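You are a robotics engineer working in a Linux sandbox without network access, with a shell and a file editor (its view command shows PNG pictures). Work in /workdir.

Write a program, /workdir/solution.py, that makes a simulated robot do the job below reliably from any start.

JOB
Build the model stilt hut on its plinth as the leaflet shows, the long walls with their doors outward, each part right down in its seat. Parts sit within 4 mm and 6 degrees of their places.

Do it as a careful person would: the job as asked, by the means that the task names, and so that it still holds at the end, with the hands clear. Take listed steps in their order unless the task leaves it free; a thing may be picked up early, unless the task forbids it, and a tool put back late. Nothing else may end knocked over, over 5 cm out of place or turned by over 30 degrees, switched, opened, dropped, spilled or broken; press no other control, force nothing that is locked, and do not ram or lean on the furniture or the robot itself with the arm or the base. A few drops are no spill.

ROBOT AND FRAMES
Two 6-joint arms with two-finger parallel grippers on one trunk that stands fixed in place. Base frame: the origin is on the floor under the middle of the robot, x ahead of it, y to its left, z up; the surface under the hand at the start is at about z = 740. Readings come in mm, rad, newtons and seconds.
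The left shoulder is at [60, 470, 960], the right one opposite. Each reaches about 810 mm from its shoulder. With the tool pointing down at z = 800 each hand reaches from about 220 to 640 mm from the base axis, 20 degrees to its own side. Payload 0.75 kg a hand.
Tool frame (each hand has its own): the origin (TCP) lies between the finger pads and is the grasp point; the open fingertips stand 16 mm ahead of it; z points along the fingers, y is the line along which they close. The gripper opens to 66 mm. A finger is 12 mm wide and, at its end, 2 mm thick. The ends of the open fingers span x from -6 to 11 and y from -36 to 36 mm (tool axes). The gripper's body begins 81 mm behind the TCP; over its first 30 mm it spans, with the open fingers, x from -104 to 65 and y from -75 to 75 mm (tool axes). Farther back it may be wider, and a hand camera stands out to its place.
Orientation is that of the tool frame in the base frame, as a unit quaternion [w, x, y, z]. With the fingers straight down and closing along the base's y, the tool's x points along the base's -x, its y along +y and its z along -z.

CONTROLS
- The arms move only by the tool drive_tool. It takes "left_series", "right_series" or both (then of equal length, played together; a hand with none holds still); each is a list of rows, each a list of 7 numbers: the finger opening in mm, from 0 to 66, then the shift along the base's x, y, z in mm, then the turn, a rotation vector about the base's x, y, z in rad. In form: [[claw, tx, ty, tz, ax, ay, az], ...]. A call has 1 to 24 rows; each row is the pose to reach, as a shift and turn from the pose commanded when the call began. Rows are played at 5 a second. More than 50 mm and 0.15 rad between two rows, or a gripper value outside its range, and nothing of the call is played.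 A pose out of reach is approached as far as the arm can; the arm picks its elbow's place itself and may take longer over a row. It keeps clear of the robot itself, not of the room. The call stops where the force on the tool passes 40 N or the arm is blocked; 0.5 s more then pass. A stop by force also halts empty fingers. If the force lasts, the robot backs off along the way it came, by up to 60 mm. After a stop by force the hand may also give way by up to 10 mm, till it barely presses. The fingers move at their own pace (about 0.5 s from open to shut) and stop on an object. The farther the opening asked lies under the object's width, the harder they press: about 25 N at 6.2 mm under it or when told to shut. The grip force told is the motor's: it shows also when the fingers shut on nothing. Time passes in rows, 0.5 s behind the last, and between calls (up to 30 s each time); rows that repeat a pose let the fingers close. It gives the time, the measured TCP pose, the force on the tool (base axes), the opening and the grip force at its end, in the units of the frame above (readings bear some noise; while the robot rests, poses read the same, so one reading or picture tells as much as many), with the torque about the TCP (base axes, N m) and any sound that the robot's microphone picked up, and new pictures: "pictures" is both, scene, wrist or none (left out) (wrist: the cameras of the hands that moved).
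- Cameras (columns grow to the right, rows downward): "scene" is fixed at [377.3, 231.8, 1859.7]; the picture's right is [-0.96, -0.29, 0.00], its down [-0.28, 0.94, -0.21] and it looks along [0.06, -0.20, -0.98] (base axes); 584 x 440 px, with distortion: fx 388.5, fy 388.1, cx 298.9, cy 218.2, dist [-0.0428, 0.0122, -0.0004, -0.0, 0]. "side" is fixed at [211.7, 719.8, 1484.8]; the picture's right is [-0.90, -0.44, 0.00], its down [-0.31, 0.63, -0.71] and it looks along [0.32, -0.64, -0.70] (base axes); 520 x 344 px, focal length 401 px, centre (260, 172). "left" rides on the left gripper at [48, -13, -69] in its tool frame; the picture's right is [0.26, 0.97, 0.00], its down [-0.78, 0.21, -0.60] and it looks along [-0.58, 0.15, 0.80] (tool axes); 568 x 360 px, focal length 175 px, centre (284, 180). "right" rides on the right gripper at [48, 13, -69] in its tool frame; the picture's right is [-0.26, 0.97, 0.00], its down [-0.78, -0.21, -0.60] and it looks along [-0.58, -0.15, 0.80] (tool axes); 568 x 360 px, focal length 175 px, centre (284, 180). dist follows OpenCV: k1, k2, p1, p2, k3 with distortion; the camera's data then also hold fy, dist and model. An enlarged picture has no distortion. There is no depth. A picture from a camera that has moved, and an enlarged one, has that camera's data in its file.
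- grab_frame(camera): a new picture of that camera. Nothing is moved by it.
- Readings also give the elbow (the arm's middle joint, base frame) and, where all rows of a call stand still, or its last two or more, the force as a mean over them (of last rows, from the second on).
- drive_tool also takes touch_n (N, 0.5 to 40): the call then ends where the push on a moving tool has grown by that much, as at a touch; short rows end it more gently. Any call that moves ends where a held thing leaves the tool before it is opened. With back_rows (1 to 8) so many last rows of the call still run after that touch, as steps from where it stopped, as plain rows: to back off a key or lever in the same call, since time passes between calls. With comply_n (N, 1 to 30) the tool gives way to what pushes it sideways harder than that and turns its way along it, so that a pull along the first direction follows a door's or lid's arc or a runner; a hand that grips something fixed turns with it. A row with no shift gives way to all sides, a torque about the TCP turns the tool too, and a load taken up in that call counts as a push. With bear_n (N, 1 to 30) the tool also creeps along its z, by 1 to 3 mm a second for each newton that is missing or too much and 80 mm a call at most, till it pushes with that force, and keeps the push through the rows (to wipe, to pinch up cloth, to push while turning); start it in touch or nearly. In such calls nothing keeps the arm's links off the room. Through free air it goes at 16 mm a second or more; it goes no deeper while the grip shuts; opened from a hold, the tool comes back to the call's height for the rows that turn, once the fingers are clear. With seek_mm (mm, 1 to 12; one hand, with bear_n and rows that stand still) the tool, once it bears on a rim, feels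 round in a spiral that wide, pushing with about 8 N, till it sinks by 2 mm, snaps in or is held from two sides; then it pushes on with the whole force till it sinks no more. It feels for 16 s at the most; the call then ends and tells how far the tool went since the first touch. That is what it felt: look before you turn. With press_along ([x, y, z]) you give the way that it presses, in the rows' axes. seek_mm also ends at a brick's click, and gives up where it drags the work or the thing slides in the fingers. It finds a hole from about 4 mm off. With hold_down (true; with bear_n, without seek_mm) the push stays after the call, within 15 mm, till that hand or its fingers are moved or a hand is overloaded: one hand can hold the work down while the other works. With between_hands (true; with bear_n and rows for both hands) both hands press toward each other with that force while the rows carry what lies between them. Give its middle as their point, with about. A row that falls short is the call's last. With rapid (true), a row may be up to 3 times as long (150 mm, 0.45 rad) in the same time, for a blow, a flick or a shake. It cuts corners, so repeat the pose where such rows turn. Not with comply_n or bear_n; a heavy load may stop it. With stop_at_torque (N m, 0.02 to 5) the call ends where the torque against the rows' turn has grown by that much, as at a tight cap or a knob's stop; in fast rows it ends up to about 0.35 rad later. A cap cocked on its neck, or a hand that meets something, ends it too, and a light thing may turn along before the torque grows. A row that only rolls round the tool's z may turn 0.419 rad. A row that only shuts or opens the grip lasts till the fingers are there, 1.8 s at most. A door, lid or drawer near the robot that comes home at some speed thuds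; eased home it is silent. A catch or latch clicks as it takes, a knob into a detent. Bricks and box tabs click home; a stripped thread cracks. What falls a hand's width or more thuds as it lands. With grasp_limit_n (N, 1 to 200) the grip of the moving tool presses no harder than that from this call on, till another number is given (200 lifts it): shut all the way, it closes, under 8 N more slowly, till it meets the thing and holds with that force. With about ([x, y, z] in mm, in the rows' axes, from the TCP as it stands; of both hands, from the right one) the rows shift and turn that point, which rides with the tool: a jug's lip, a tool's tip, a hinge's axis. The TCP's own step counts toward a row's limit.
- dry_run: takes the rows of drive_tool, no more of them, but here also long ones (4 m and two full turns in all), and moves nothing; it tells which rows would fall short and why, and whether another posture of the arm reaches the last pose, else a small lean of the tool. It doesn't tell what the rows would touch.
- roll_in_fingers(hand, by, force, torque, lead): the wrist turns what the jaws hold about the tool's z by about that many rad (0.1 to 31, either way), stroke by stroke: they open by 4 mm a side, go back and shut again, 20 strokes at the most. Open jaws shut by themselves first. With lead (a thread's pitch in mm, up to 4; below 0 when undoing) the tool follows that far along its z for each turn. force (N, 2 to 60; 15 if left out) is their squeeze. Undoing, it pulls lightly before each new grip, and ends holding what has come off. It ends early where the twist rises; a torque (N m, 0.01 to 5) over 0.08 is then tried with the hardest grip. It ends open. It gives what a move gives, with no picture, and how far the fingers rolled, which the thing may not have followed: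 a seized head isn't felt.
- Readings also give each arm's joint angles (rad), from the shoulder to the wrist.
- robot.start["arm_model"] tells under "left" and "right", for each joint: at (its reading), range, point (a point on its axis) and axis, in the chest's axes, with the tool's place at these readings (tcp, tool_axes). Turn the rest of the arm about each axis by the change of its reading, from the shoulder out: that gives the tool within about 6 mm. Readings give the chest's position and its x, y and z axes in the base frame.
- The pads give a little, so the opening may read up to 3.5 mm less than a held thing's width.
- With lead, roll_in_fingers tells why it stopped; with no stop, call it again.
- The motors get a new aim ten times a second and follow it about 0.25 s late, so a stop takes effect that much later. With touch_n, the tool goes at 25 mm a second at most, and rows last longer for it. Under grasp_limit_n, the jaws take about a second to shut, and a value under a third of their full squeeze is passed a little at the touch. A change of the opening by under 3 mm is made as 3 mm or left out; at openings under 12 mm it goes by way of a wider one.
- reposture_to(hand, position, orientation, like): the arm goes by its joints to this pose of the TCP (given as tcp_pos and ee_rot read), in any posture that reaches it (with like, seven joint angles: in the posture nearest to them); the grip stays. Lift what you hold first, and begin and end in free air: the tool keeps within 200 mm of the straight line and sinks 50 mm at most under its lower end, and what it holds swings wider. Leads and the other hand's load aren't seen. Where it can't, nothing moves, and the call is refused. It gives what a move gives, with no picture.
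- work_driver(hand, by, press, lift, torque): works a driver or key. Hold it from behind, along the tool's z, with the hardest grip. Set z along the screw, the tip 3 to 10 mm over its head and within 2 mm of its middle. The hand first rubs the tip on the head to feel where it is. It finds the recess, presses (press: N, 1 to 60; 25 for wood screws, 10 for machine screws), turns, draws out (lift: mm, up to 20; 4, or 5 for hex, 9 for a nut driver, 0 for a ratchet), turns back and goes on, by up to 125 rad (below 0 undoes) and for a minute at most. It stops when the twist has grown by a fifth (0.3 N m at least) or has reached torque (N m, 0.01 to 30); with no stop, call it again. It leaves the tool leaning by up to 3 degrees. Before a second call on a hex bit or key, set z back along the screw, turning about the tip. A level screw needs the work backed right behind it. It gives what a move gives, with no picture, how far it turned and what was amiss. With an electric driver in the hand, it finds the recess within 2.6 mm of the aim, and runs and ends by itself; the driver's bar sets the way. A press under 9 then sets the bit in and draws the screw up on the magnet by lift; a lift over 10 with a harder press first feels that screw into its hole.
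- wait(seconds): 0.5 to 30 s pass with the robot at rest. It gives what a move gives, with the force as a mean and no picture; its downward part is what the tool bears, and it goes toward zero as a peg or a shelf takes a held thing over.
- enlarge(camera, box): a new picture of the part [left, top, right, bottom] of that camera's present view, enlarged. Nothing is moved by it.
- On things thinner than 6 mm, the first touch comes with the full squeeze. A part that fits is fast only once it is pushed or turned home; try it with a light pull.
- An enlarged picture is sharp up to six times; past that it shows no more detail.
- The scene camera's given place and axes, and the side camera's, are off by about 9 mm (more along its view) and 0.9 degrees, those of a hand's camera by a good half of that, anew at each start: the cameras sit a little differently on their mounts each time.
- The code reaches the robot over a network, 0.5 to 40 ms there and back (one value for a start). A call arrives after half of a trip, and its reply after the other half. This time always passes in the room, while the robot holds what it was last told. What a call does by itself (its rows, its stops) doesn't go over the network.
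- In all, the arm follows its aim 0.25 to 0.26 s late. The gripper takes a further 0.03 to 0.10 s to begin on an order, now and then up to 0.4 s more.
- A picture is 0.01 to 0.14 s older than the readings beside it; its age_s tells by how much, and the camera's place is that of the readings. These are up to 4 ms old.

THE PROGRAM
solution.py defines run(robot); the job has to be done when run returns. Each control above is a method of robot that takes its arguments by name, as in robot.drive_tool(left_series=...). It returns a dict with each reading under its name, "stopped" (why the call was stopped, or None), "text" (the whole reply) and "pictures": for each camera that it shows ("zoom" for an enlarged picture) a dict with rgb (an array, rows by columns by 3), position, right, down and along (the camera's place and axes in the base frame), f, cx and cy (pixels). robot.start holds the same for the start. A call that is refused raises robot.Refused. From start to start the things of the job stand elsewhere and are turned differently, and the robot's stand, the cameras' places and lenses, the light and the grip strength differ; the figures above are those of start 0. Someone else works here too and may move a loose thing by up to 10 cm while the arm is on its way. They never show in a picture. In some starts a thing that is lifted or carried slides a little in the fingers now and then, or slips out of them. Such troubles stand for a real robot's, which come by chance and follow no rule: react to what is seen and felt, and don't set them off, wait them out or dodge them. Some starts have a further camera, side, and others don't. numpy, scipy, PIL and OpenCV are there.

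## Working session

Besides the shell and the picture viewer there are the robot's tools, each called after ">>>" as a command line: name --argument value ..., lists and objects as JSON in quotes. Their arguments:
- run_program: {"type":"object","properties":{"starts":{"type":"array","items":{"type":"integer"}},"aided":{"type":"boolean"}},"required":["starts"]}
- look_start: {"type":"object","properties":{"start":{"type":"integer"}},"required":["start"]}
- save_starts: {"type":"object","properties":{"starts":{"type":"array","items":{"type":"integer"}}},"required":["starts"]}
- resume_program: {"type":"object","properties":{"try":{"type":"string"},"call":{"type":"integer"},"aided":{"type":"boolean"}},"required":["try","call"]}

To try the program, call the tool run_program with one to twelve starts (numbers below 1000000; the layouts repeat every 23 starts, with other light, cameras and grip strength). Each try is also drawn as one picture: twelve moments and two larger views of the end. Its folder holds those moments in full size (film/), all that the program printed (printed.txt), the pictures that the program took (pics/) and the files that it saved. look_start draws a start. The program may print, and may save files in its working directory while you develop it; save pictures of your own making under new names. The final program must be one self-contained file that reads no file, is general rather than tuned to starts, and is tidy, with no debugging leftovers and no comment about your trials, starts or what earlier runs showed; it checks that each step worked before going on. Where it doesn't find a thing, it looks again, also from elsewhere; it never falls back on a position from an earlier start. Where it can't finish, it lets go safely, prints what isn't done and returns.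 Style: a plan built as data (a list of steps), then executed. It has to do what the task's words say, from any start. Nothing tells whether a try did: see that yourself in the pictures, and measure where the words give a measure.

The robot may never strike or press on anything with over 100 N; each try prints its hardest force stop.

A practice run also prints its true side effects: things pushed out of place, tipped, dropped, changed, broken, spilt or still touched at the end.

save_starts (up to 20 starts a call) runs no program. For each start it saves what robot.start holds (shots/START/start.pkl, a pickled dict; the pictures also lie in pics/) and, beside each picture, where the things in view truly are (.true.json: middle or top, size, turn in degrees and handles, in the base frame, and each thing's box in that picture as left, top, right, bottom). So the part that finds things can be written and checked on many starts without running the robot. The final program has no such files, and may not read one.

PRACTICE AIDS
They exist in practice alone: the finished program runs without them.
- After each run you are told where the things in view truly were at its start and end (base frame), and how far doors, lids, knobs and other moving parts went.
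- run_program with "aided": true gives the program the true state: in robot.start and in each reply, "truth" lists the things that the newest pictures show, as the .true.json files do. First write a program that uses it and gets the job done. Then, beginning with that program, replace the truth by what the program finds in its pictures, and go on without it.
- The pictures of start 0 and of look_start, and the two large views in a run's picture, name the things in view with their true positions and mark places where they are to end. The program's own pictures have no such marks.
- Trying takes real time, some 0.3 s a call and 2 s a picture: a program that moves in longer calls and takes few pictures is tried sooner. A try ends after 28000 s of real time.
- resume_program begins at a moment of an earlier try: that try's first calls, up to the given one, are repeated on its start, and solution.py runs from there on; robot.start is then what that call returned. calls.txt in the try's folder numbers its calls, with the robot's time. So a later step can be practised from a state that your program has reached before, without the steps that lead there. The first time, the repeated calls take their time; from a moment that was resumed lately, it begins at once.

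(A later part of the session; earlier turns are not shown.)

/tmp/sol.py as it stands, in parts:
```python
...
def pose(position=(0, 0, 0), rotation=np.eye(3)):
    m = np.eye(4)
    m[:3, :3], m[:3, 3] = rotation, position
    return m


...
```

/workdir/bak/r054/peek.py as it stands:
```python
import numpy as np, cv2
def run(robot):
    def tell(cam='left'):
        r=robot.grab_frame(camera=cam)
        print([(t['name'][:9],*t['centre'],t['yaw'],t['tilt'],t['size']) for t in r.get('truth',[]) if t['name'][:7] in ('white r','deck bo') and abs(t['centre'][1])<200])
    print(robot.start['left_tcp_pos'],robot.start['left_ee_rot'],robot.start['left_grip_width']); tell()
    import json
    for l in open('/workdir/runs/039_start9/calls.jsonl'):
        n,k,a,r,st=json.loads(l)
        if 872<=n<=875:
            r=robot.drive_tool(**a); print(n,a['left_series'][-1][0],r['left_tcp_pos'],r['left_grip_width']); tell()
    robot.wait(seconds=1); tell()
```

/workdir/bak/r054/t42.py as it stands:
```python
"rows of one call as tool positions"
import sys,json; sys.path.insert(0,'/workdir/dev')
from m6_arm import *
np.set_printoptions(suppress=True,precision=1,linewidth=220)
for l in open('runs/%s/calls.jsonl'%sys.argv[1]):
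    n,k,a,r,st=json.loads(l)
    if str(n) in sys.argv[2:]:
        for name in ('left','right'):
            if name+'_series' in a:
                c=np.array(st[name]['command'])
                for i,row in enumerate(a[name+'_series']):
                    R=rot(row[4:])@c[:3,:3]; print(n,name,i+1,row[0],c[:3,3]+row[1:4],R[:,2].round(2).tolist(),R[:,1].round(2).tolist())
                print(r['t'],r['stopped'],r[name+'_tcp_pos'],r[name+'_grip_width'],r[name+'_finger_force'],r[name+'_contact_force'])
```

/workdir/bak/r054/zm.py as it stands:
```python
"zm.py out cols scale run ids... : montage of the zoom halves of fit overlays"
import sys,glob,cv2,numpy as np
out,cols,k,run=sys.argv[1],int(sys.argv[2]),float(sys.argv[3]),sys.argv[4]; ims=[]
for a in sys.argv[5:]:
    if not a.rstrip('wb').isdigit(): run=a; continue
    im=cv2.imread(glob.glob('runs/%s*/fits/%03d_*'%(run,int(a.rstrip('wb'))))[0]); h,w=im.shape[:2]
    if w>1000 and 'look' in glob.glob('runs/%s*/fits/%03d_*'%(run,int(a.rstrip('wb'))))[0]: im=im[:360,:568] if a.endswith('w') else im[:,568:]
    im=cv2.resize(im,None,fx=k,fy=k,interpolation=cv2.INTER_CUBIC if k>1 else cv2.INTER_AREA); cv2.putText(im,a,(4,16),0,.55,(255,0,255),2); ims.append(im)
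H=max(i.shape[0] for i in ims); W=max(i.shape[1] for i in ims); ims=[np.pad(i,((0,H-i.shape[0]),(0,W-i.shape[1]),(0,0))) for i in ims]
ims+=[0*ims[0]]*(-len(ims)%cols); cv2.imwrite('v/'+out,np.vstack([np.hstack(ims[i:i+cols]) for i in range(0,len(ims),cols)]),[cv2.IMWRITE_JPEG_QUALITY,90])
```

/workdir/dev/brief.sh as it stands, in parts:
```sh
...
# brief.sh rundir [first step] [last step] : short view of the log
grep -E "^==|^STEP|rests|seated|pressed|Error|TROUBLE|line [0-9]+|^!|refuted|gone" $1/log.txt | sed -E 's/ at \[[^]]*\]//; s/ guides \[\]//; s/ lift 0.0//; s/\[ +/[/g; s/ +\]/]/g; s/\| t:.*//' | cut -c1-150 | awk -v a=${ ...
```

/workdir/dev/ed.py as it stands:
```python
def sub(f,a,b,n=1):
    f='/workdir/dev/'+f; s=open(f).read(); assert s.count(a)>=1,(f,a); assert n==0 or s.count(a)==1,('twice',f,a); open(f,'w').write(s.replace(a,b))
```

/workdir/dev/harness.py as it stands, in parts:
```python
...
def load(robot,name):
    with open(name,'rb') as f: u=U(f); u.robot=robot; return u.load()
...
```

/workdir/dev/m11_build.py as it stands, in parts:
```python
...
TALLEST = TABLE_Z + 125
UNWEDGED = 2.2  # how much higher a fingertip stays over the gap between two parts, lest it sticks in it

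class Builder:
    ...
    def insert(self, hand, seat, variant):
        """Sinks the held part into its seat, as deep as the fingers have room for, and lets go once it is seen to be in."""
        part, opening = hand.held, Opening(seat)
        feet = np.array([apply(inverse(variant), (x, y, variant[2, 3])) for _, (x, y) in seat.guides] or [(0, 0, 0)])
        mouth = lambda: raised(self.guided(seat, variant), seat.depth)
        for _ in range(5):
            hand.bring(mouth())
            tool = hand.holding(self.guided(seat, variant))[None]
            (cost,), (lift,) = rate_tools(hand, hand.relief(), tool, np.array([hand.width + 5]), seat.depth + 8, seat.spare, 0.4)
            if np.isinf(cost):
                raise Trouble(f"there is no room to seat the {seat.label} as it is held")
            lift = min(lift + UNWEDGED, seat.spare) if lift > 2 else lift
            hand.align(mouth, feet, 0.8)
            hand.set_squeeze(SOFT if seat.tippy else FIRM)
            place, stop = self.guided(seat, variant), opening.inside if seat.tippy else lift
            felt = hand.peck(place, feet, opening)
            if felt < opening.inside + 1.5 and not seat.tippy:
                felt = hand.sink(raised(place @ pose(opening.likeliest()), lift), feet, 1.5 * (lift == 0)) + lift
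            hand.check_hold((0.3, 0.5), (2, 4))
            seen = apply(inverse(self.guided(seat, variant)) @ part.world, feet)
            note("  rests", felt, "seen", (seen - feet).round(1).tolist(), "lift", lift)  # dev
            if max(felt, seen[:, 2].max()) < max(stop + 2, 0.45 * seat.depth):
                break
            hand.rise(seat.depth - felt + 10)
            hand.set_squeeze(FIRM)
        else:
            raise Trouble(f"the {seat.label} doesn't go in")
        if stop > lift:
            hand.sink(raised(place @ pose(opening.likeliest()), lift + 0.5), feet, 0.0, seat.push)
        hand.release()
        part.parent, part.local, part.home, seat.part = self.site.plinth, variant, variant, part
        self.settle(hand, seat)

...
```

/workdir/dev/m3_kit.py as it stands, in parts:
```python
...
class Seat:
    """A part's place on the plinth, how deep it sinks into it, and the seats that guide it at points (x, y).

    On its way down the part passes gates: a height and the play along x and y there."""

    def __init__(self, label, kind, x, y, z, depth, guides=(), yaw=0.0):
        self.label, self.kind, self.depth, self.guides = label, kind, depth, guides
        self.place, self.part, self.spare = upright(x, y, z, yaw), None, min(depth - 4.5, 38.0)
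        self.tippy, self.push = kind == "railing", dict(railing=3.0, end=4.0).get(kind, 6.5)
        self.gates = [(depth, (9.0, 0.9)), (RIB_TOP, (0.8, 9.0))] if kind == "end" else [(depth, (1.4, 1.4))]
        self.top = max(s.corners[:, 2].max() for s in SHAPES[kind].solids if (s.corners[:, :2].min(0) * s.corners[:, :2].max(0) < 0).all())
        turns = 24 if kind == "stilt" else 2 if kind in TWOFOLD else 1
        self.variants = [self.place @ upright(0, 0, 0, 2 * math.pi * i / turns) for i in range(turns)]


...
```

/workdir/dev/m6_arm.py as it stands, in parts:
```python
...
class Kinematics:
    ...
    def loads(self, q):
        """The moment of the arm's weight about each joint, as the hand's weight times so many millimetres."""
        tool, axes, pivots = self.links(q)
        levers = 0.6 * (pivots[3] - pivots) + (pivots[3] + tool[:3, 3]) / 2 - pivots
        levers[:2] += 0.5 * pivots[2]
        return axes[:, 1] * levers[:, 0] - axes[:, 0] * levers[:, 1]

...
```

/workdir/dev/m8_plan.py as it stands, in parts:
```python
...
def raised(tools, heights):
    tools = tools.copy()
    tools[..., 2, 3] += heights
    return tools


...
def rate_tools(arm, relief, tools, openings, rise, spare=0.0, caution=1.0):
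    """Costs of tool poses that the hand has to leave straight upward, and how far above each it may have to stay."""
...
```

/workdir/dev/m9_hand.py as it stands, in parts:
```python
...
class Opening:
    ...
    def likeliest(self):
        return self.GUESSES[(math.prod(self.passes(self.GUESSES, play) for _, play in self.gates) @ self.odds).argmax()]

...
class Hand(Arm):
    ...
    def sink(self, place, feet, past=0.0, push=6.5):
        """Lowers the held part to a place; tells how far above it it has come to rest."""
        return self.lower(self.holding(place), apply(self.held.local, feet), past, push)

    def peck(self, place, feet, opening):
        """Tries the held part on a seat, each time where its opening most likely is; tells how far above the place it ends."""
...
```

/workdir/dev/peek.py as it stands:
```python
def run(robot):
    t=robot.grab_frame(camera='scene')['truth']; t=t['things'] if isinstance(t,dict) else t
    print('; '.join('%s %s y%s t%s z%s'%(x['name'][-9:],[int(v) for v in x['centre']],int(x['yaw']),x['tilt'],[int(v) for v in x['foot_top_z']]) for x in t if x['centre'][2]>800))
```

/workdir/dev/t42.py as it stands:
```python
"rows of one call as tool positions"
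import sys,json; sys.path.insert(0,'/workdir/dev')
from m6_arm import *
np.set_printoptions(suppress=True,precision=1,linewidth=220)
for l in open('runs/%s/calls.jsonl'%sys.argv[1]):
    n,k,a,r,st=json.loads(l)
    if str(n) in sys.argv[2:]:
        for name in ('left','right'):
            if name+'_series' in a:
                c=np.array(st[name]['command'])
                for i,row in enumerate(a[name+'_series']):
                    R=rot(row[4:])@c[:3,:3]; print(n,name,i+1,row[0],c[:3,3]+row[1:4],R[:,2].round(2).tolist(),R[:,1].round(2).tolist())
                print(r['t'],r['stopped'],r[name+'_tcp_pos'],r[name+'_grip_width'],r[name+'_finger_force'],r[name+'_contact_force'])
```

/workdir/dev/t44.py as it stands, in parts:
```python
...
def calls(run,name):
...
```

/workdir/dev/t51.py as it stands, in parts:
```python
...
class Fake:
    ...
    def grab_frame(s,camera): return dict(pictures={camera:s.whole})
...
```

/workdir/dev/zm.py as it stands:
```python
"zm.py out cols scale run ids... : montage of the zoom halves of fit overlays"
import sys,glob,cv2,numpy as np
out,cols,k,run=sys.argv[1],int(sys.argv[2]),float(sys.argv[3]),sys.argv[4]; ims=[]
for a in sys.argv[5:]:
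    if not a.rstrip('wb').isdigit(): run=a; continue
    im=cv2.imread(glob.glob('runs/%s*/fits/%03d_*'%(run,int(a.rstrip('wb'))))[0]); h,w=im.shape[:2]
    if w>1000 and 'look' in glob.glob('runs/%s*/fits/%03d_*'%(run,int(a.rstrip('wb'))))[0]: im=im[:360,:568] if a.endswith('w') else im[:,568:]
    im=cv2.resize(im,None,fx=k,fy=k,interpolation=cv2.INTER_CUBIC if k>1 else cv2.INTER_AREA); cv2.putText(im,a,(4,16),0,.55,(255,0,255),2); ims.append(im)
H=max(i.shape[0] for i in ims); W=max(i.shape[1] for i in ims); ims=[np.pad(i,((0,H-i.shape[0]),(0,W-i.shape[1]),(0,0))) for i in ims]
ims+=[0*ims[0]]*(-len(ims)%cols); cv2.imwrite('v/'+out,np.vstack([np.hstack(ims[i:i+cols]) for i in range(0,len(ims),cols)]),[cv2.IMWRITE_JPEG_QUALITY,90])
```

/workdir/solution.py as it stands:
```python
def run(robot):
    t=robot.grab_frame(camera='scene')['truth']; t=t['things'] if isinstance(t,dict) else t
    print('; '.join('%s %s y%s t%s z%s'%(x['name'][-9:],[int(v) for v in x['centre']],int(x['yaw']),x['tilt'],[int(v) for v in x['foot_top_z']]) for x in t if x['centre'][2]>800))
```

```bash
cd /workdir && cmp dev/peek.py solution.py; grep -n "STEP 1[6-9]" runs/054_start122/log.txt; awk '/^STEP 18/{f=1} f' runs/054_start122/log.txt | grep -vE "alone|planks" | head -60 | cut -c1-170 | sed -E 's/ +/ /g; s/None//' | tail -44; sed -n '712,726p' runs/054_start122/calls.txt | cut -c1-100; python3 dev/t42.py 054_start122 716 717 720 721 722 | cut -c1-150
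```

```text
693:STEP 16 art_11_(end) call 539
765:STEP 17 art_12_(end) call 594
879:STEP 18 13_(railing) call 687
 #99 look t880
 each []
 look railing [ 0.88 263.4 ] vote 0.88 all [ 0.82 955.48] bias [ 0.21 -0.22 0.38 -0.04 -0.03 -0.14] sd [0.11 0.72 0.56 0.79 0.26 0.17]
 in hand [-0.39 0.16 0.72 0.35 0.83 0.11]
 hover 0.68 4.01
 hover 1.32 -0.86
 #100 look t884
 each [('wall', True, 0.63, 237)]
 look railing [ 0.83 270.44] vote 0.89 all [ 0.79 980.72] bias [ 0.28 -0.17 0.4 -0.06 0.08 -0.08] sd [0.09 0.67 0.47 0.68 0.2 0.14]
 in hand [-0.41 0.09 0.75 0.23 0.86 0.04]
 hover 0.58 1.21
 lower 1.89 [-0.27 0.35 2.83] [-0.45 -0.45 -0.13] [ 9.9 -13.5 -2.8] 
 lower -0.0 [-0.66 1.01 -2.49] [-0.3 -0.58 -0.65] [ 12.3 -16.1 -3.3] 
 peck [0. 0.] [-1.03 -0.63 1.67] 1.31
 #101 look t893
 each [('wall', True, 0.64, 229)]
 look railing [ 0.76 287. ] vote 0.91 all [ 0.81 932.16] bias [ 0.28 -0.01 0.51 -0.05 0.11 -0.1 ] sd [0.1 0.73 0.49 0.7 0.21 0.15]
 in hand [-0.35 0.06 0.87 0.26 0.84 0.04]
 rests 1.31 seen [[-1.0, -0.3, 1.4], [-0.4, -0.4, 2.0]] lift 0.0
 lower -0.66 [0.17 0.45 0.42] [-0.66 -1.2 -0.72] [ 11. -14.1 -0.8] 
! call 722 drive_tool  | left joints allow a turn about the tool's z of: [1.047, -4.887] / heard: thud
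 #102 look t911
 each [('deck', True, 0.27, 16), ('wall', True, 0.2, 241), ('end', True, 0.33, 74), ('end', True, 0.32, 156)]
 look railing [ 0.79 308.4 ] vote 0.92 all [ 0.54 978.36] bias [ 0.45 -0.47 -0.2 -0.29 -0.07 -0.45] sd [0.24 0.37 0.65 0.67 0.32 0.21]
 seated 0.79 [-1.25 -0.33 0.24 0.22 -0.31 0.71]
== suspect right end wall
 #103 look t916
 each [('wall', True, 0.22, 274)]
 look end [ 0.9 177.92] vote 0.73 all [ 0.63 987.08] bias [ 0.02 0.16 0.13 -0.07 -0.17 -0.18] sd [0.39 0.66 0.76 0.58 0.34 0.48]
 seated 0.9 [-2.23 -0.38 0.68 -0.32 0.15 -9.37]
 #104 look t920
 each [('deck', True, 0.43, 43), ('wall', True, 0.49, 135), ('wall', True, 0.13, 252), ('end', True, 0.29, 65)]
 look end [ 0.87 147.96] vote 0.74 all [ 0.66 1283.36] bias [ 0.08 -0.86 -0.19 -0.17 0.25 -0.03] sd [0.33 0.81 1.27 1.21 0.43 0.59]
 seated 0.87 [-2. 0.36 -1.44 3.94 0.45 -7.85]
 #105 look t921
 each [('deck', True, 0.43, 43), ('wall', True, 0.49, 133), ('wall', True, 0.15, 252), ('end', True, 0.3, 65)]
 look end [ 0.93 170.6 ] vote 0.75 all [ 0.66 1282.52] bias [ 0.03 -0.95 -0.13 -0.24 0.29 -0.09] sd [0.31 0.75 1. 0.87 0.37 0.48]
 seated 0.93 [-2.43 -0.19 1.31 1. 0.04 -8.76]
 #106 look t926
 each [('wall', True, 0.16, 342), ('end', True, 0.16, 13)]
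 look end [ 0.92 157.76] vote 0.73 all [ 0.57 1046.96] bias [-0.19 -0.17 -0.24 -0.02 -0.13 0. ] sd [0.4 0.68 0.78 0.65 0.37 0.59]
 seated 0.92 [-2.33 -1. 1.34 -0.65 0.14 -8.99]
TROUBLE the right end wall isn't right in its seat
 plinth 1.44 [ 0.05 -0.34 -0. -0. -0. 0.13]
712 708.4 s grab_frame
713 708.4 s enlarge
714 709.6 s drive_tool
715 710.9 s drive_tool
716 711.6 s drive_tool
717 712.3 s drive_tool
718 712.4 s grab_frame
719 712.4 s enlarge
720 714.1 s drive_tool
721 714.8 s drive_tool
722 715.9 s drive_tool
723 717.2 s drive_tool
724 718.8 s drive_tool
725 718.8 s grab_frame
726 718.8 s enlarge
716 left 1 0.0 [490.1  22.5 898.8] [0.51, -0.04, -0.86] [0.08, -0.99, 0.1]
711.6 None [488.7, 25.4, 876.3] 11.8 3.3 [9.9, -13.5, -2.8]
717 left 1 0.0 [490.7  22.9 896.7] [0.52, -0.04, -0.85] [0.07, -0.99, 0.1]
712.3 None [488.3, 26.4, 870.9] 11.8 3.6 [12.3, -16.1, -3.3]
720 left 1 0.0 [490.5  23.3 891.6] [0.52, -0.05, -0.85] [0.07, -0.99, 0.1]
714.1 None [488.8, 26.5, 869.7] 11.8 3.7 [11.0, -14.1, -0.8]
721 left 1 0.0 [491.   23.4 891.4] [0.52, -0.05, -0.85] [0.07, -0.99, 0.1]
714.8 None [488.7, 26.5, 869.7] 11.8 3.3 [8.5, -10.3, -1.6]
722 left 1 19.3 [491.   23.4 891.4] [0.52, -0.05, -0.85] [0.07, -0.99, 0.1]
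722 left 2 19.3 [491.   23.4 891.4] [0.52, -0.05, -0.85] [0.07, -0.99, 0.1]
715.9 None [488.1, 26.6, 867.1] 19.8 0.1 [9.2, -15.0, -2.2]
```

>>> resume_program --try "054_start122" --call 721 --aided true

```text
start 122: the program ran to its end; ended at 715 s after 1 calls; force stops 0; side effects: hut rail1 is still touched; picture: runs/058_start122/film.png
truly, at the start (base frame, mm): hut plinth middle [492.0, 90.0, 755.0], turned -88.0 degrees; dark stilt middle [339.0, 299.0, 782.0], turned -91.0 degrees; dark stilt middle [338.0, 253.0, 782.0], turned -91.0 degrees; dark stilt middle [337.0, 207.0, 782.0], turned -91.0 degrees; dark stilt middle [336.0, 161.0, 782.0], turned -91.0 degrees; dark beam middle [435.0, 254.0, 754.0], turned -90.0 degrees; deck board middle [613.0, 409.0, 747.0], turned -161.0 degrees; long wall middle [321.0, -176.0, 768.0], turned 96.0 degrees; white end wall middle [452.0, -69.0, 764.0], turned -107.0 degrees; roof half middle [540.0, -148.0, 762.0], turned -83.0 degrees; white railing middle [346.0, -4.0, 756.0], turned 0.0 degrees; dark beam middle [454.0, 306.0, 754.0], turned -103.0 degrees; deck board middle [369.0, 484.0, 747.0], turned 88.0 degrees; long wall middle [277.0, -24.0, 768.0], turned -81.0 degrees; white end wall middle [427.0, -120.0, 764.0], turned -103.0 degrees; roof half middle [559.0, -257.0, 762.0], turned -162.0 degrees
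truly, at the end (base frame, mm): hut plinth middle [492.0, 90.0, 755.0], turned -88.0 degrees; dark stilt middle [476.0, 136.0, 784.0], turned 34.0 degrees; dark stilt middle [479.0, 52.0, 784.0], turned 149.0 degrees; dark stilt middle [560.0, 139.0, 784.0], turned -177.0 degrees; dark stilt middle [563.0, 55.0, 784.0], turned -179.0 degrees; dark beam middle [521.0, 53.0, 826.0], turned 92.0 degrees; deck board middle [491.0, 94.0, 833.0], turned 92.0 degrees; long wall middle [547.0, 96.0, 862.0], turned 91.0 degrees; white end wall middle [521.0, 53.0, 858.0], turned -88.0 degrees; roof half middle [540.0, -148.0, 762.0], turned -83.0 degrees; white railing middle [521.0, 17.0, 850.0], turned 91.0 degrees; dark beam middle [519.0, 137.0, 826.0], turned 92.0 degrees; deck board middle [548.0, 96.0, 833.0], turned 91.0 degrees; long wall middle [493.0, 94.0, 862.0], turned -89.0 degrees; white end wall middle [519.0, 137.0, 858.0], turned -87.0 degrees; roof half middle [559.0, -257.0, 762.0], turned -162.0 degrees
dark beam [521, 53, 826] y92 t0 z[812, 841]; eck board [491, 94, 833] y92 t0 z[826, 841]; long wall [547, 96, 862] y91 t0 z[834, 891];  end wall [521, 53, 858] y-88 t0 z[834, 883]; e railing [521, 17, 850] y91 t1 z[834, 866]; dark beam [519, 137, 826] y92 t0 z[812, 841]; eck board [548, 96, 833] y91 t0 z[826, 841]; long wall [493, 94, 862] y-89 t0 z[834, 891];  end wall [519, 137, 858] y-87 t0 z[834, 883]
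```

```bash
cd /workdir && awk '/^STEP 18/{f=1} f' runs/054_start122/log.txt | grep -E "^==|gripped" | head -2; python3 dev/zm.py a.jpg 2 1.0 054_start122 101 102 101w 102w
```

```text
== right railing left cost 3.37 tilt 32.0 at [  0.   -34.44  40.27]   t 672.6
  gripped 10.8 11.7 [-1.71 -0.6   1.2   0.01  0.01 -0.  ]
```

View /workdir/v/a.jpg

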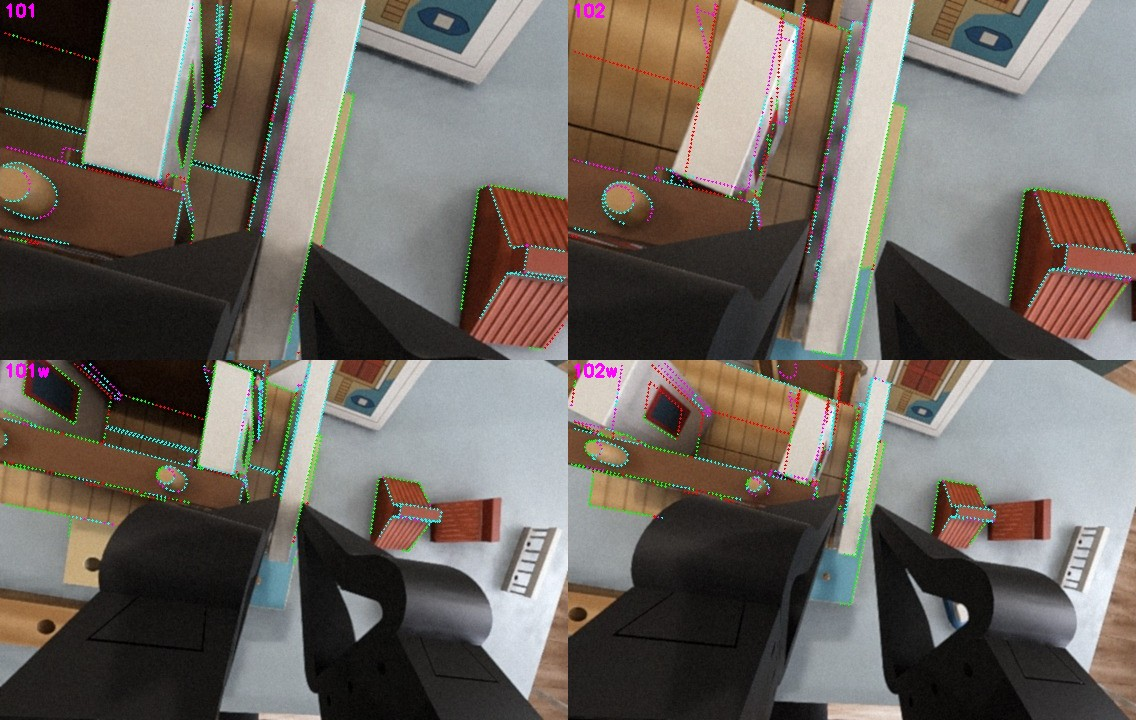

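```bash
cd /workdir && cat > dev/x3.py <<'E'
import json, numpy as np
def run(robot):
    cfg=json.load(open('/workdir/dev/cfg.json')); last={}
    def state():
        t=robot.grab_frame(camera='scene')['truth']; t=t['things'] if isinstance(t,dict) else t
        out=[]; cnt={}
        for th in t:
            i=cnt[th['name']]=cnt.get(th['name'],0)+1; key=th['name'].split()[-1][:4]+th['name'][0]+str(i)
            v=np.r_[th['centre'],th['tilt'],th['yaw']].astype(float)
            if key in last and abs(v-last[key]).max()>0.25: out.append('%s %s'%(key,np.round(v-last[key],1).tolist())); last[key]=v
            last.setdefault(key,v)
        return '; '.join(out),t
    print([x for x in state()[1] if 'wall' in x['name']][0])
    for rows in cfg['rows']:
        rep=robot.drive_tool(**{cfg['hand']+'_series':rows}); n=cfg['hand']
        print(rows[-1],rep[n+'_tcp_pos'],rep[n+'_grip_width'],rep[n+'_finger_force'],rep[n+'_contact_force'],'THUD'*('thud' in rep['text']),state()[0])
E
cp dev/x3.py solution.py; python3 -c "
import json; json.dump({'hand':'left','rows':[[[w,0,0,0,0,0,0]]*2 for w in (15,18,21,24,27)]},open('dev/cfg.json','w'))"
```

```text
(no output)
```

>>> resume_program --try "054_start122" --call 721 --aided true

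```text
start 122: the program ran to its end; ended at 719 s after 11 calls; force stops 0; side effects: hut wall2 is still touched; picture: runs/059_start122/film.png
truly, at the start (base frame, mm): hut plinth middle [492.0, 90.0, 755.0], turned -88.0 degrees; dark stilt middle [339.0, 299.0, 782.0], turned -91.0 degrees; dark stilt middle [338.0, 253.0, 782.0], turned -91.0 degrees; dark stilt middle [337.0, 207.0, 782.0], turned -91.0 degrees; dark stilt middle [336.0, 161.0, 782.0], turned -91.0 degrees; dark beam middle [435.0, 254.0, 754.0], turned -90.0 degrees; deck board middle [613.0, 409.0, 747.0], turned -161.0 degrees; long wall middle [321.0, -176.0, 768.0], turned 96.0 degrees; white end wall middle [452.0, -69.0, 764.0], turned -107.0 degrees; roof half middle [540.0, -148.0, 762.0], turned -83.0 degrees; white railing middle [346.0, -4.0, 756.0], turned 0.0 degrees; dark beam middle [454.0, 306.0, 754.0], turned -103.0 degrees; deck board middle [369.0, 484.0, 747.0], turned 88.0 degrees; long wall middle [277.0, -24.0, 768.0], turned -81.0 degrees; white end wall middle [427.0, -120.0, 764.0], turned -103.0 degrees; roof half middle [559.0, -257.0, 762.0], turned -162.0 degrees
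truly, at the end (base frame, mm): hut plinth middle [492.0, 90.0, 755.0], turned -88.0 degrees; dark stilt middle [479.0, 54.0, 785.0], turned 148.0 degrees; dark stilt middle [560.0, 140.0, 785.0], turned -174.0 degrees; dark stilt middle [563.0, 56.0, 785.0], turned 180.0 degrees; deck board middle [491.0, 99.0, 834.0], turned 91.0 degrees; long wall middle [637.0, 83.0, 769.0], turned 91.0 degrees; white end wall middle [521.0, 54.0, 859.0], turned -99.0 degrees; roof half middle [540.0, -148.0, 762.0], turned -83.0 degrees; white railing middle [521.0, 20.0, 850.0], turned 91.0 degrees; deck board middle [548.0, 100.0, 834.0], turned 91.0 degrees; long wall middle [493.0, 100.0, 863.0], turned -89.0 degrees; white end wall middle [523.0, 136.0, 859.0], turned -104.0 degrees; roof half middle [559.0, -257.0, 762.0], turned -162.0 degrees; white railing middle [526.0, -392.0, 756.0], turned 85.0 degrees; white flag pole middle [283.0, 294.0, 796.0], turned 112.0 degrees; wooden stair middle [573.0, 299.0, 774.0], turned -50.0 degrees
{'name': 'long wall', 'centre': [547.0, 96.0, 862.0], 'size': [108.0, 18.0, 57.0], 'yaw': 91.0, 'tilt': 0, 'foot_top_z': [834.0, 891.0]}
[15, 0, 0, 0, 0, 0, 0] [488.1, 26.5, 867.1] 14.8 0.1 [10.7, -14.1, -2.5] THUD stild2 [0.0, 0.0, 0.0, 0.0, 4.0]; stild3 [0.0, 0.0, 0.0, 0.0, -1.0]; board1 [0.0, 1.0, 0.0, 0.0, 0.0]; walll1 [90.0, -13.0, -93.0, 33.0, 0.0]; wallw1 [0.0, -2.0, 0.0, 0.0, -11.0]; railw1 [1.0, 0.0, 0.0, -1.0, 1.0]; board2 [0.0, 1.0, 0.0, 0.0, 1.0]; walll2 [0.0, 1.0, 0.0, 0.0, 1.0]; wallw2 [4.0, -4.0, 0.0, 0.0, -17.0]
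[18, 0, 0, 0, 0, 0, 0] [487.8, 27.6, 864.9] 17.7 0.0 [5.8, -7.1, -4.1]  walll2 [0.0, 1.0, 0.0, 0.0, 0.0]
[21, 0, 0, 0, 0, 0, 0] [487.6, 27.4, 865.3] 20.7 0.0 [5.9, -8.9, -4.0]  stild1 [0.0, 1.0, 0.0, 1.0, 0.0]; stild2 [0.0, 0.0, 0.0, 1.0, 0.0]; stild3 [0.0, 0.0, 0.0, 1.0, 0.0]; board1 [0.0, 1.0, 0.0, 0.0, -1.0]; wallw1 [0.0, 1.0, 0.0, 0.0, 0.0]; railw1 [-1.0, 1.0, 0.0, 0.0, -1.0]; board2 [0.0, 1.0, 0.0, 0.0, -1.0]; walll2 [0.0, 1.0, 0.0, 0.0, -1.0]; wallw2 [0.0, 1.0, 0.0, 0.0, 0.0]
[24, 0, 0, 0, 0, 0, 0] [487.5, 27.4, 865.7] 23.6 0.1 [6.2, -9.9, -3.3]  stild1 [0.0, 0.0, 1.0, 1.0, -1.0]; stild2 [0.0, 1.0, 1.0, 0.0, 0.0]; stild3 [0.0, 1.0, 1.0, 0.0, 0.0]; board1 [0.0, 2.0, 1.0, 0.0, 0.0]; wallw1 [0.0, 1.0, 1.0, 0.0, 0.0]; railw1 [0.0, 1.0, 0.0, 0.0, 0.0]; board2 [0.0, 1.0, 1.0, 0.0, 0.0]; walll2 [0.0, 1.0, 1.0, 0.0, 0.0]; wallw2 [0.0, 1.0, 1.0, 0.0, 0.0]
[27, 0, 0, 0, 0, 0, 0] [486.9, 27.7, 866.8] 26.6 0.1 [-0.5, -1.0, -4.0]  stild1 [0.0, 1.0, 0.0, 1.0, 0.0]; stild2 [0.0, 0.0, 0.0, 1.0, -1.0]; stild3 [0.0, 0.0, 0.0, 1.0, 360.0]; board1 [0.0, 1.0, 0.0, 0.0, 0.0]; wallw1 [0.0, 1.0, 0.0, 0.0, 0.0]; railw1 [0.0, 1.0, 0.0, 0.0, 0.0]; board2 [0.0, 1.0, 0.0, 0.0, 0.0]; walll2 [0.0, 2.0, 0.0, 0.0, 0.0]; wallw2 [0.0, 1.0, 0.0, 0.0, 0.0]
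```

```bash
cd /workdir && python3 -c "
import json; json.dump({'hand':'left','rows':[[[w,0,0,0,0,0,0]]*2 for w in (0,0,0,15)]},open('dev/cfg.json','w'))"; python3 - <<'E'
import json
for l in open('/workdir/runs/054_start122/calls.jsonl'):
    n,k,a,r,st=json.loads(l)
    if 714<=n<=724 and k=='drive_tool': print(n,{x:y for x,y in a.items() if 'series' not in x},len(a['left_series']),r['left_joint angles'],r['left_torque'],r.get('text','')[-150:].replace('\n',' / ') if n in(721,722) else '')
E
```

```text
714 {} 1 [0.929, 0.826, 0.0, 0.963, -0.456, 1.068, -1.955] [0.12, 0.19, 0.12] 
715 {'grasp_limit_n': 1} 4 [0.929, 0.826, 0.0, 0.97, -0.461, 1.063, -1.948] [-0.12, -0.15, -0.11] 
716 {} 1 [0.929, 0.826, 0.0, 0.979, -0.461, 1.054, -1.944] [0.15, 0.18, 0.1] 
717 {} 1 [0.929, 0.824, 0.0, 1.0, -0.468, 1.033, -1.941] [0.12, 0.16, 0.13] 
720 {} 1 [0.929, 0.82, 0.0, 1.016, -0.48, 1.014, -1.927] [0.15, 0.16, 0.14] 
721 {} 1 [0.929, 0.82, 0.0, 1.016, -0.48, 1.014, -1.927] [0.14, 0.11, 0.08] 
722 {} 2 [0.929, 0.819, 0.0, 1.026, -0.48, 1.004, -1.923] [0.15, 0.11, 0.06] 
723 {'grasp_limit_n': 200} 4 [0.929, 0.819, 0.0, 1.026, -0.48, 1.004, -1.923] [0.17, 0.11, 0.11] 
724 {} 5 [0.929, 0.789, 0.0, 1.016, -0.468, 1.038, -1.95] [-0.17, -0.16, -0.12] 
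```

>>> resume_program --try "054_start122" --call 721 --aided true

```text
start 122: the program ran to its end; ended at 719 s after 9 calls; force stops 0; side effects: none; picture: runs/060_start122/film.png
truly, at the start (base frame, mm): hut plinth middle [492.0, 90.0, 755.0], turned -88.0 degrees; dark stilt middle [339.0, 299.0, 782.0], turned -91.0 degrees; dark stilt middle [338.0, 253.0, 782.0], turned -91.0 degrees; dark stilt middle [337.0, 207.0, 782.0], turned -91.0 degrees; dark stilt middle [336.0, 161.0, 782.0], turned -91.0 degrees; dark beam middle [435.0, 254.0, 754.0], turned -90.0 degrees; deck board middle [613.0, 409.0, 747.0], turned -161.0 degrees; long wall middle [321.0, -176.0, 768.0], turned 96.0 degrees; white end wall middle [452.0, -69.0, 764.0], turned -107.0 degrees; roof half middle [540.0, -148.0, 762.0], turned -83.0 degrees; white railing middle [346.0, -4.0, 756.0], turned 0.0 degrees; dark beam middle [454.0, 306.0, 754.0], turned -103.0 degrees; deck board middle [369.0, 484.0, 747.0], turned 88.0 degrees; long wall middle [277.0, -24.0, 768.0], turned -81.0 degrees; white end wall middle [427.0, -120.0, 764.0], turned -103.0 degrees; roof half middle [559.0, -257.0, 762.0], turned -162.0 degrees
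truly, at the end (base frame, mm): hut plinth middle [492.0, 90.0, 755.0], turned -88.0 degrees; dark stilt middle [479.0, 52.0, 784.0], turned 149.0 degrees; dark stilt middle [560.0, 139.0, 784.0], turned -177.0 degrees; dark stilt middle [563.0, 55.0, 784.0], turned -179.0 degrees; deck board middle [491.0, 94.0, 833.0], turned 92.0 degrees; long wall middle [547.0, 96.0, 862.0], turned 91.0 degrees; white end wall middle [521.0, 53.0, 858.0], turned -88.0 degrees; roof half middle [540.0, -148.0, 762.0], turned -83.0 degrees; white railing middle [521.0, 16.0, 850.0], turned 91.0 degrees; deck board middle [548.0, 96.0, 833.0], turned 91.0 degrees; long wall middle [493.0, 94.0, 862.0], turned -89.0 degrees; white end wall middle [519.0, 137.0, 858.0], turned -87.0 degrees; roof half middle [559.0, -257.0, 762.0], turned -162.0 degrees; white railing middle [526.0, -392.0, 756.0], turned 85.0 degrees; white flag pole middle [283.0, 294.0, 796.0], turned 112.0 degrees; wooden stair middle [573.0, 299.0, 774.0], turned -50.0 degrees
{'name': 'long wall', 'centre': [547.0, 96.0, 862.0], 'size': [108.0, 18.0, 57.0], 'yaw': 91.0, 'tilt': 0, 'foot_top_z': [834.0, 891.0]}
[0, 0, 0, 0, 0, 0, 0] [488.8, 26.7, 869.7] 11.8 2.8 [7.5, -11.1, -1.9]  
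[0, 0, 0, 0, 0, 0, 0] [488.8, 26.7, 869.9] 11.8 2.7 [6.2, -10.0, -1.9]  
[0, 0, 0, 0, 0, 0, 0] [488.8, 26.7, 870.0] 11.8 3.3 [5.9, -9.5, -1.8]  
[15, 0, 0, 0, 0, 0, 0] [488.3, 26.5, 867.4] 14.8 0.0 [10.1, -13.5, -2.4]  railw1 [0.0, -1.0, 0.0, -1.0, 0.0]
```

```bash
cd /workdir && cat > dev/t62.py <<'E'
import json,glob,sys,numpy as np
rel=[];opn=[]
for f in sorted(glob.glob('runs/%s*/calls.jsonl'%sys.argv[1])):
    h={'left':[],'right':[]}
    for l in open(f):
        n,k,a,r,st=json.loads(l)
        if k!='drive_tool': continue
        name=next(x for x in a if x.endswith('_series'))[:-7]; rows=a[name+'_series']
        h[name].append((rows,np.array(r[name+'_tcp_pos']),r[name+'_grip_width'],n))
        if len(h[name])>2:
            (r0,p0,w0,_),(r1,p1,w1,_),(r2,p2,w2,_)=h[name][-3:]
            if r1[0][0]==0 and r2[0][0]>3 and w1>4 and len(r2)==2 and len(r1)==1: rel.append(p1-p0); opn.append(p2-p1)
rel,opn=np.array(rel),np.array(opn); P=[0,2,10,25,50,75,90,98,100]
print(len(rel)); 
for nm,v in(('relax',rel),('open',opn)): print(nm,'z',np.percentile(v[:,2],P).round(1),'xy',np.percentile(np.hypot(v[:,0],v[:,1]),P).round(1))
E
python3 dev/t62.py 054; for s in 118 122 124 125 126 129 130 132 133 135; do awk '/^== (left|right) railing/{f=1} f&&/peck|rests|seated|lower/{print} /seated/{f=0}' runs/054_start$s/log.txt | sed -E 's/lower ([-0-9.]+) \[ *[-0-9.]+ +[-0-9.]+ +([-0-9.]+) *\].*/L\1:\2/; s/peck.* ([-0-9.]+)$/P\1/; s/rests ([-0-9.]+) seen \[\[[^,]*,[^,]*, ([^]]*)\], \[[^,]*,[^,]*, ([^]]*)\].*/R \2,\3/; s/seated [0-9.]+ \[ *[-0-9.]+ +[-0-9.]+ +([-0-9.]+) +([-0-9.]+).*/S \1 \2 ||/' | tr -s '\n ' ' '; echo; done
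```

```text
240
relax z [-2.5 -0.8 -0.2  0.   0.   0.1  0.2  0.5  2.8] xy [0.  0.  0.  0.1 0.1 0.3 0.5 1.1 2.6]
open z [-4.1 -2.5 -1.  -0.3 -0.1  0.1  0.3  0.7  3.1] xy [0.  0.  0.1 0.2 0.4 0.7 1.1 1.8 3.4]
 L2.32:4.03 L-0.0:1.38 L-1.5:-0.45 L1.3:2.5 L-0.2:2.41 L-1.7:1.59 P5.73 L1.31:2.98 L-0.19:2.44 L-1.69:1.32 L-3.19:-1.76 P2.35 R 3.2,3.1 L-0.0:2.85 L-1.5:-0.55 S 0.97 0.75 || L3.67:3.1 L0.15:-1.4 L3.25:6.61 P10.87 R 10.4,10.3 L3.68:6.04 L0.68:4.77 P9.18 L3.48:5.14 L0.48:3.88 P7.95 L-0.0:2.21 L-1.5:2.42 P6.43 L1.76:3.63 L-0.0:3.6 P7.8 L0.75:0.5 L-0.75:0.12 P4.41 R 4.4,4.8 L0.81:2.94 L-0.69:2.29 L-2.19:2.61 S 0.32 0.3 || 
 L2.77:2.86 L-0.0:-1.83 L1.89:2.83 L-0.0:-2.49 P1.31 R 1.4,2.0 L-0.66:0.42 S 0.24 0.22 || 
 L3.16:2.64 L-0.0:-0.7 L3.85:2.4 L-0.0:-0.34 P3.82 R 4.3,4.7 L1.02:-0.71 S 0.67 -0.28 || L3.85:3.7 L0.71:0.9 L-0.79:0.11 L0.15:1.98 L-1.35:2.06 P6.01 L0.9:2.17 L-0.6:-0.53 P3.37 R 3.5,3.7 L-0.0:3.81 S 0.5 0.15 || 
 L3.11:2.47 L-0.0:-0.71 L3.49:5.8 L0.49:1.83 L-1.01:0.4 P4.55 R 4.7,4.0 L0.86:3.76 L-0.64:-1.2 S 0.04 -0.08 || L4.55:1.69 L-0.0:-0.24 L-0.0:-2.85 P1.8 R 1.4,1.5 L-0.7:-2.09 S -0.74 -0.51 || 
 L4.31:3.81 L0.8:0.99 L-0.7:-1.02 L2.41:1.55 L-0.0:-0.87 P3.23 R 2.7,2.4 L-0.0:0.13 S 0.1 0.12 || L3.91:4.11 L0.91:0.79 L-0.59:-1.77 L1.88:2.34 L-0.0:2.15 L-1.5:2.06 P6.24 L2.06:-2.72 P1.57 R 1.5,1.9 L-0.48:0.01 S 0.31 0.38 || 
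 L3.13:4. L0.13:0.43 L0.45:2.08 L-1.05:1.29 L-2.55:0.63 P4.43 R 4.8,5.8 L1.21:3.77 L-0.29:1.64 L-1.79:1.51 S 0.21 -0.16 || L4.96:4.57 L1.59:1.42 L-0.0:-1.71 L1.46:1.68 L-0.04:-0.1 P4.05 R 4.5,4.5 L1.03:0.7 S 0.49 -0.14 || 
 L4.52:4.41 L1.39:0.64 L1.86:0.38 P4.5 R 4.4,3.9 L0.64:1.4 L-0.86:0.96 L-2.36:0.66 S 0.03 0.28 || L2.28:0.05 L2.11:2.82 L-0.0:-0.57 P3.54 R 4.3,3.7 L0.44:0.95 L-1.06:0.77 L-2.56:0.23 S 0.28 0.39 || 
 L2.65:2.94 L-0.0:0.09 L0.7:4.8 P8.82 L-0.0:3.61 P7.46 L2.11:5.35 P9.47 L4.36:2.94 L-0.0:4.04 P8.0 L-0.0:4.36 P7.25 L1.87:0.81 P4.68 R 6.7,5.4 L1.55:3.88 L-0.0:2.12 L-1.5:1.23 P5.67 L3.55:4.69 L0.55:2.81 L-0.95:2.91 P6.56 L3.37:3.52 L0.37:-1.74 P2.3 R 3.8,2.8 L-0.0:1.26 S 0.16 -0.07 || L3.6:2.95 L0.02:-0.03 L4.75:4.1 L1.07:0.64 L2.59:4.37 L-0.0:3.53 P7.74 L3.95:6.19 L0.95:3.5 L-0.55:3.47 P7.69 L3.25:5.69 L0.25:2.7 L-1.25:1.01 L-2.75:-1.89 P2.17 R 2.2,4.8 L-0.0:-3.35 S 0.9 -1.33 || 
 L2.66:2.89 L-0.0:-0.64 L1.45:0.32 P4.48 R 4.3,4.5 L0.96:0.24 S 0.59 -0.49 || L2.96:2.02 L-0.0:-0.51 L1.95:2.8 L-0.0:-0.86 P3.28 R 4.5,2.8 L0.13:0.12 S 0.38 0.66 || 
 L3.45:3.45 L0.44:0.52 L3.68:6.51 L0.68:3.29 L-0.82:3.45 P7.67 L2.15:4.52 L-0.0:1.82 L-1.5:0.77 L-3.0:0.76 P4.99 R 4.5,5.5 L1.62:4.62 S 0.54 0.44 || L4.3:3.92 L0.92:0.32 L3.87:6.97 P11.12 R 11.3,11.4 L1.93:4.39 L-0.0:-0.26 P3.89 R 4.5,3.9 L0.68:2.99 L-0.82:0.79 L-2.32:-0.49 S 0.36 -0.45 || 
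```

```bash
cd /workdir && cat > dev/t62.py <<'E'
import json,glob,sys,re,numpy as np
for run in sys.argv[1:]:
    c0=[int(l.split()[-1]) for l in open('runs/%s/log.txt'%run) if l.startswith('STEP 13')][0]; h=[]
    for l in open('runs/%s/calls.jsonl'%run):
        n,k,a,r,st=json.loads(l)
        if k!='drive_tool' or n<c0: continue
        name=next(x for x in a if x.endswith('_series'))[:-7]; rows=a[name+'_series']
        h.append((n,rows[0][0],r[name+'_tcp_pos'],r[name+'_grip_width'],r[name+'_contact_force']))
        if len(h)>5 and h[-3][1]==0 and h[-2][1]>3 and h[-3][3]>40:
            print(run); [print('  ',*x) for x in h[-6:]]; break
E
python3 dev/t62.py 054_start131 054_start133 051_start92; awk '/^STEP 13/{f=1} f' runs/054_start133/log.txt | grep -E "gripped|in hand|^==" | head -6
```

```text
054_start131
   424 0.0 [421.0, 27.5, 859.2] 55.0 [-7.2, 9.1, 0.6]
   425 0.0 [421.4, 27.9, 855.4] 55.0 [-8.1, 11.1, 1.0]
   426 0.0 [421.1, 28.4, 850.1] 55.0 [3.4, -4.1, 2.8]
   429 0.0 [421.1, 28.3, 850.0] 55.0 [-7.2, 9.7, 0.6]
   430 60.5 [421.5, 28.6, 850.2] 60.8 [-0.8, 1.7, 0.4]
   431 60.5 [421.3, 28.9, 870.9] 61.0 [8.2, -11.2, -5.7]
054_start133
   423 0.0 [459.6, 80.6, 854.5] 55.1 [0.6, -0.6, 2.8]
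   424 0.0 [459.6, 80.7, 854.2] 55.1 [1.0, -0.1, 3.6]
   425 0.0 [459.5, 80.2, 850.4] 55.1 [2.9, -2.7, 2.3]
   428 0.0 [459.0, 80.4, 850.4] 55.1 [-2.8, 2.3, 0.6]
   429 60.6 [458.8, 79.3, 850.3] 61.0 [-2.1, 1.8, 0.9]
   430 60.6 [458.4, 79.5, 869.8] 61.0 [3.1, -3.5, -7.2]
051_start92
   991 0.0 [503.9, 436.0, 863.2] 55.2 [1.9, -0.1, 2.9]
   994 0.0 [503.7, 435.5, 859.0] 55.2 [1.9, 1.3, 2.8]
   995 0.0 [503.0, 435.8, 856.4] 55.2 [-2.4, -1.2, 5.2]
   996 0.0 [503.0, 435.9, 856.4] 55.2 [-1.4, 0.5, 3.5]
   997 66.0 [502.2, 435.1, 854.8] 66.1 [-4.9, -2.0, 1.8]
   998 66.0 [500.4, 433.9, 928.1] 66.1 [-0.6, -0.8, -6.6]
== front deck board left cost 2.99 tilt 12.0 at [-0.29  0.   18.38]   t 404.1
  gripped 55.1 56.3 [ 0.64 -0.08 -0.2   0.01  0.01  0.  ]
  in hand [-0.26 -0.13 -0.05 -0.08  0.23  0.01]
  in hand [-0.26 -0.13 -0.04 -0.19  0.24  0.04]
  in hand [-0.22 -0.14 -0.02 -0.28  0.32  0.07]
== examine deck [478.3   87.27 825.8 ]
```

```bash
cd /workdir && cat dev/ed.py | head -20 && python3 - <<'E'
import sys; sys.path.insert(0,'/workdir/dev')
from ed import sub
sub('m11_build.py','UNWEDGED = 2.2  #','UNWEDGED = 3.5  #')
sub('m11_build.py','''            (cost,), (lift,) = rate_tools(''','''            (cost,), (least,) = rate_tools(''')
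sub('m11_build.py','''            lift = min(lift + UNWEDGED, seat.spare) if lift > 2 else lift
''','''            lift = max(min(least + UNWEDGED, seat.spare) if least > 2 else least, seat.slide)
''')
sub('m11_build.py','''opening.inside if seat.tippy else lift
            felt = hand.peck(place, feet, opening)
            if felt < opening.inside + 1.5 and not seat.tippy:''','''opening.inside if seat.tippy or lift > opening.inside - 2 else lift
            felt = hand.peck(place, feet, opening)
            if felt < opening.inside + 1.5 and stop < opening.inside:''')
sub('m11_build.py','''            if max(felt, seen[:, 2].max()) < max(stop + 2, 0.45 * seat.depth):
''','''            too_deep = least > 2 and felt < min(least + 1, lift - 2)
            if max(felt, seen[:, 2].max()) < max(stop + 2, 0.5 * seat.depth) and not too_deep:
''')
sub('m11_build.py','''        if stop > lift:
            hand.sink(raised(place @ pose(opening.likeliest()), lift + 0.5), feet, 0.0, seat.push)''','''        if seat.tippy:
            hand.sink(raised(place @ pose(opening.likeliest()), lift), feet, 0.0, seat.push)''')
sub('m11_build.py','''"lift", lift)  # dev''','''"least", least, "lift", lift)  # dev''')
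sub('m3_kit.py','''    On its way down the part passes gates: a height and the play along x and y there."""''','''    On its way down the part passes gates: a height and the play along x and y there. A part that would
    tip its neighbours if the hand took it all the way is left to slide home from some height."""''')
sub('m3_kit.py','''dict(railing=3.0, end=4.0).get(kind, 6.5)
''','''dict(railing=3.0, end=4.0).get(kind, 6.5)
        self.slide = dict(railing=2.5, end=20.0).get(kind, 0.0)
''')
E
awk '/^STEP 2[2-3]/{f=1} /^STEP 24/{f=0} f' runs/054_start125/log.txt | grep -E "^==|gripped|TROUBLE|lower|look st" | sed -E 's/ +/ /g; s/None//; s/bias.*//' | head -40 | cut -c1-150
```

```text
def sub(f,a,b,n=1):
    f='/workdir/dev/'+f; s=open(f).read(); assert s.count(a)>=1,(f,a); assert n==0 or s.count(a)==1,('twice',f,a); open(f,'w').write(s.replace(a,b))
== boat right cost 1.39 tilt 23.0 at [ 0. -4.97 31.06] t 1271.5
 lower 4.68 [ 0.54 -0.08 4.11] [ 0.62 -0.12 -0.4 ] [-1. 0.5 2.9] 
 lower 1.11 [ 0.45 -0.16 0.19] [ 0.61 -0.1 -0.39] [0.5 0.4 3.5] 
 gripped 26.7 27.6 [-0.09 -0.09 0.38 -0.01 0. 0. ]
 lower 1.51 [-0.27 -0.82 1.52] [-0.6 -0.18 -0.25] [-3.9 -2.7 3.2] 
 lower -0.0 [ 0.12 -0.36 0.6 ] [-0.58 -0.25 -0.12] [-1.5 -1.4 4. ] 
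 lower 1.39 [ 0.1 -0.38 1.82] [-0.6 -0.22 -0.11] [-1.9 -1.2 2.8] 
 lower -1.5 [ 0.08 -0.4 0.06] [-0.65 -0.27 -0.04] [-2.6 -2.4 7.1] 
 lower -3.0 [ 0.2 -0.3 -0.09] [-0.62 -0.28 -0.15] [-6.3 -5.2 9.5] 
 lower -4.5 [ 0.3 -0.27 -0.2 ] [-0.62 -0.34 -0.08] [-5.6 -4. 11.1] 
 lower -6.0 [ 0.42 -0.3 -0.28] [-0.66 -0.4 -0.06] [-7.4 -5.1 13.3] 
== stairs right cost 0.87 tilt 23.0 at [ 0. 10.22 38.8 ] t 1312.4
 look stairs [ 0.9 304.28] vote 0.94 all [ 0.91 337.36] 
 look stairs [ 0.9 314.76] vote 0.95 all [ 0.9 339.72] 
 lower 4.02 [-0.15 0.39 4.23] [-0.56 0.05 0.1 ] [-3.1 -2.8 3.5] 
 lower 1.02 [-1.04 -0.27 -0.49] [-0.77 0.27 0.14] [-8.1 -7.7 2.4] 
 gripped 29.1 30.0 [-0.57 0.35 0.86 -0.01 -0. 0. ]
 look stairs [ 0.83 323.08] vote 0.89 all [ 0.84 865.64] 
 look stairs [ 0.82 272.8 ] vote 0.72 all [ 0.88 881.04] 
 lower 2.28 [0.76 0.44 3.28] [ 0.34 -0.33 0.06] [-2.3 -3. 3.2] 
 lower -0.0 [-0.24 0.61 0.87] [ 0.25 -0.13 -0.28] [ -6.3 -10.4 2.2] 
 lower -1.5 [ 0.11 0.94 -1.23] [ 0.36 -0.18 -0.45] [-1.6 -2.2 3.3] 
 lower -0.38 [0.1 0.84 1.69] [ 0.28 -0.14 -0.57] [-6.3 -9.1 4.3] 
 lower -1.88 [0.69 0.98 1.25] [ 0.06 -0.2 -0.21] [ -7.3 -10.4 5.4] 
 lower -3.38 [0.89 1.01 0.99] [ 0.05 -0.19 -0.22] [-6.3 -7.3 6.1] 
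 lower -4.88 [1.01 1.04 0.93] [ 0.06 -0.19 -0.26] [-6.7 -8.8 10.3] 
 lower -6.38 [1.08 1.1 0.84] [ 0.06 -0.2 -0.23] [-7.6 -9.6 11.6] 
 look stairs [ 0.86 245.12] vote 0.62 all [ 0.87 896.12] 
 look stairs [ 0.86 202.52] vote 0.11 all [ 0.91 1249. ] 
```

```bash
cd /workdir && grep -nE "^STEP|stairs.*cost|gripped.*(30.0|43|34|51|26|17\.|8\.6)|hold the stairs" runs/054_start125/log.txt | grep -B3 -A2 "hold the st" | sed -E 's/ +/ /g' | cut -c1-150 | head -30; n=$(grep -n "hold the stairs" runs/054_start125/log.txt | head -1 | cut -d: -f1); sed -n "$((n-16)),${n}p" runs/054_start125/log.txt | grep -E "#|look|lower" | sed -E 's/ +/ /g; s/bias.*//' | cut -c1-120
```

```text
111: gripped 16.7 17.9 [ 0.38 1.17 1.74 0. -0.01 -0. ]
167:STEP 5 _parts_ready call 173
169:== RELAY stairs left cost 7.84 tilt 51.0 at [12.96 17.32 58.96] LEANED t 225.7
192:TROUBLE the fingers don't hold the stairs
196:== RELAY stairs left cost 8.18 tilt 51.0 at [12.96 17.32 58.96] LEANED t 263.6
220:TROUBLE the fingers don't hold the stairs
224:== RELAY stairs left cost 8.37 tilt 51.0 at [15.48 17.32 55.31] LEANED t 297.5
251: gripped 34.1 25.76 [ 0.38 -2.28 1.57 0. 0. 0.03]
252:TROUBLE the fingers don't hold the stairs
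256:== RELAY stairs left cost 8.36 tilt 46.0 at [15.14 17.32 56.2 ] LEANED t 333.3
278:TROUBLE the fingers don't hold the stairs
282:== RELAY stairs left cost 9.05 tilt 51.0 at [12.96 21.65 68.83] LEANED t 364.2
302: gripped 16.1 17.1 [ 0.4 0.01 -1.35 0.01 0.01 0.01]
 #31 look t349
 look stairs [ 0.86 301.44] vote 0.95 all [ 0.95 42.32] 
 lower 4.22 [-0.52 0.16 3.2 ] [ 0.76 -0.2 1.17] [-12.4 7.3 4.1] None
 lower 0.17 [-1.11 0.12 -0.46] [ 0.77 -0.01 1.15] [-10.7 6. 4.7] None
```

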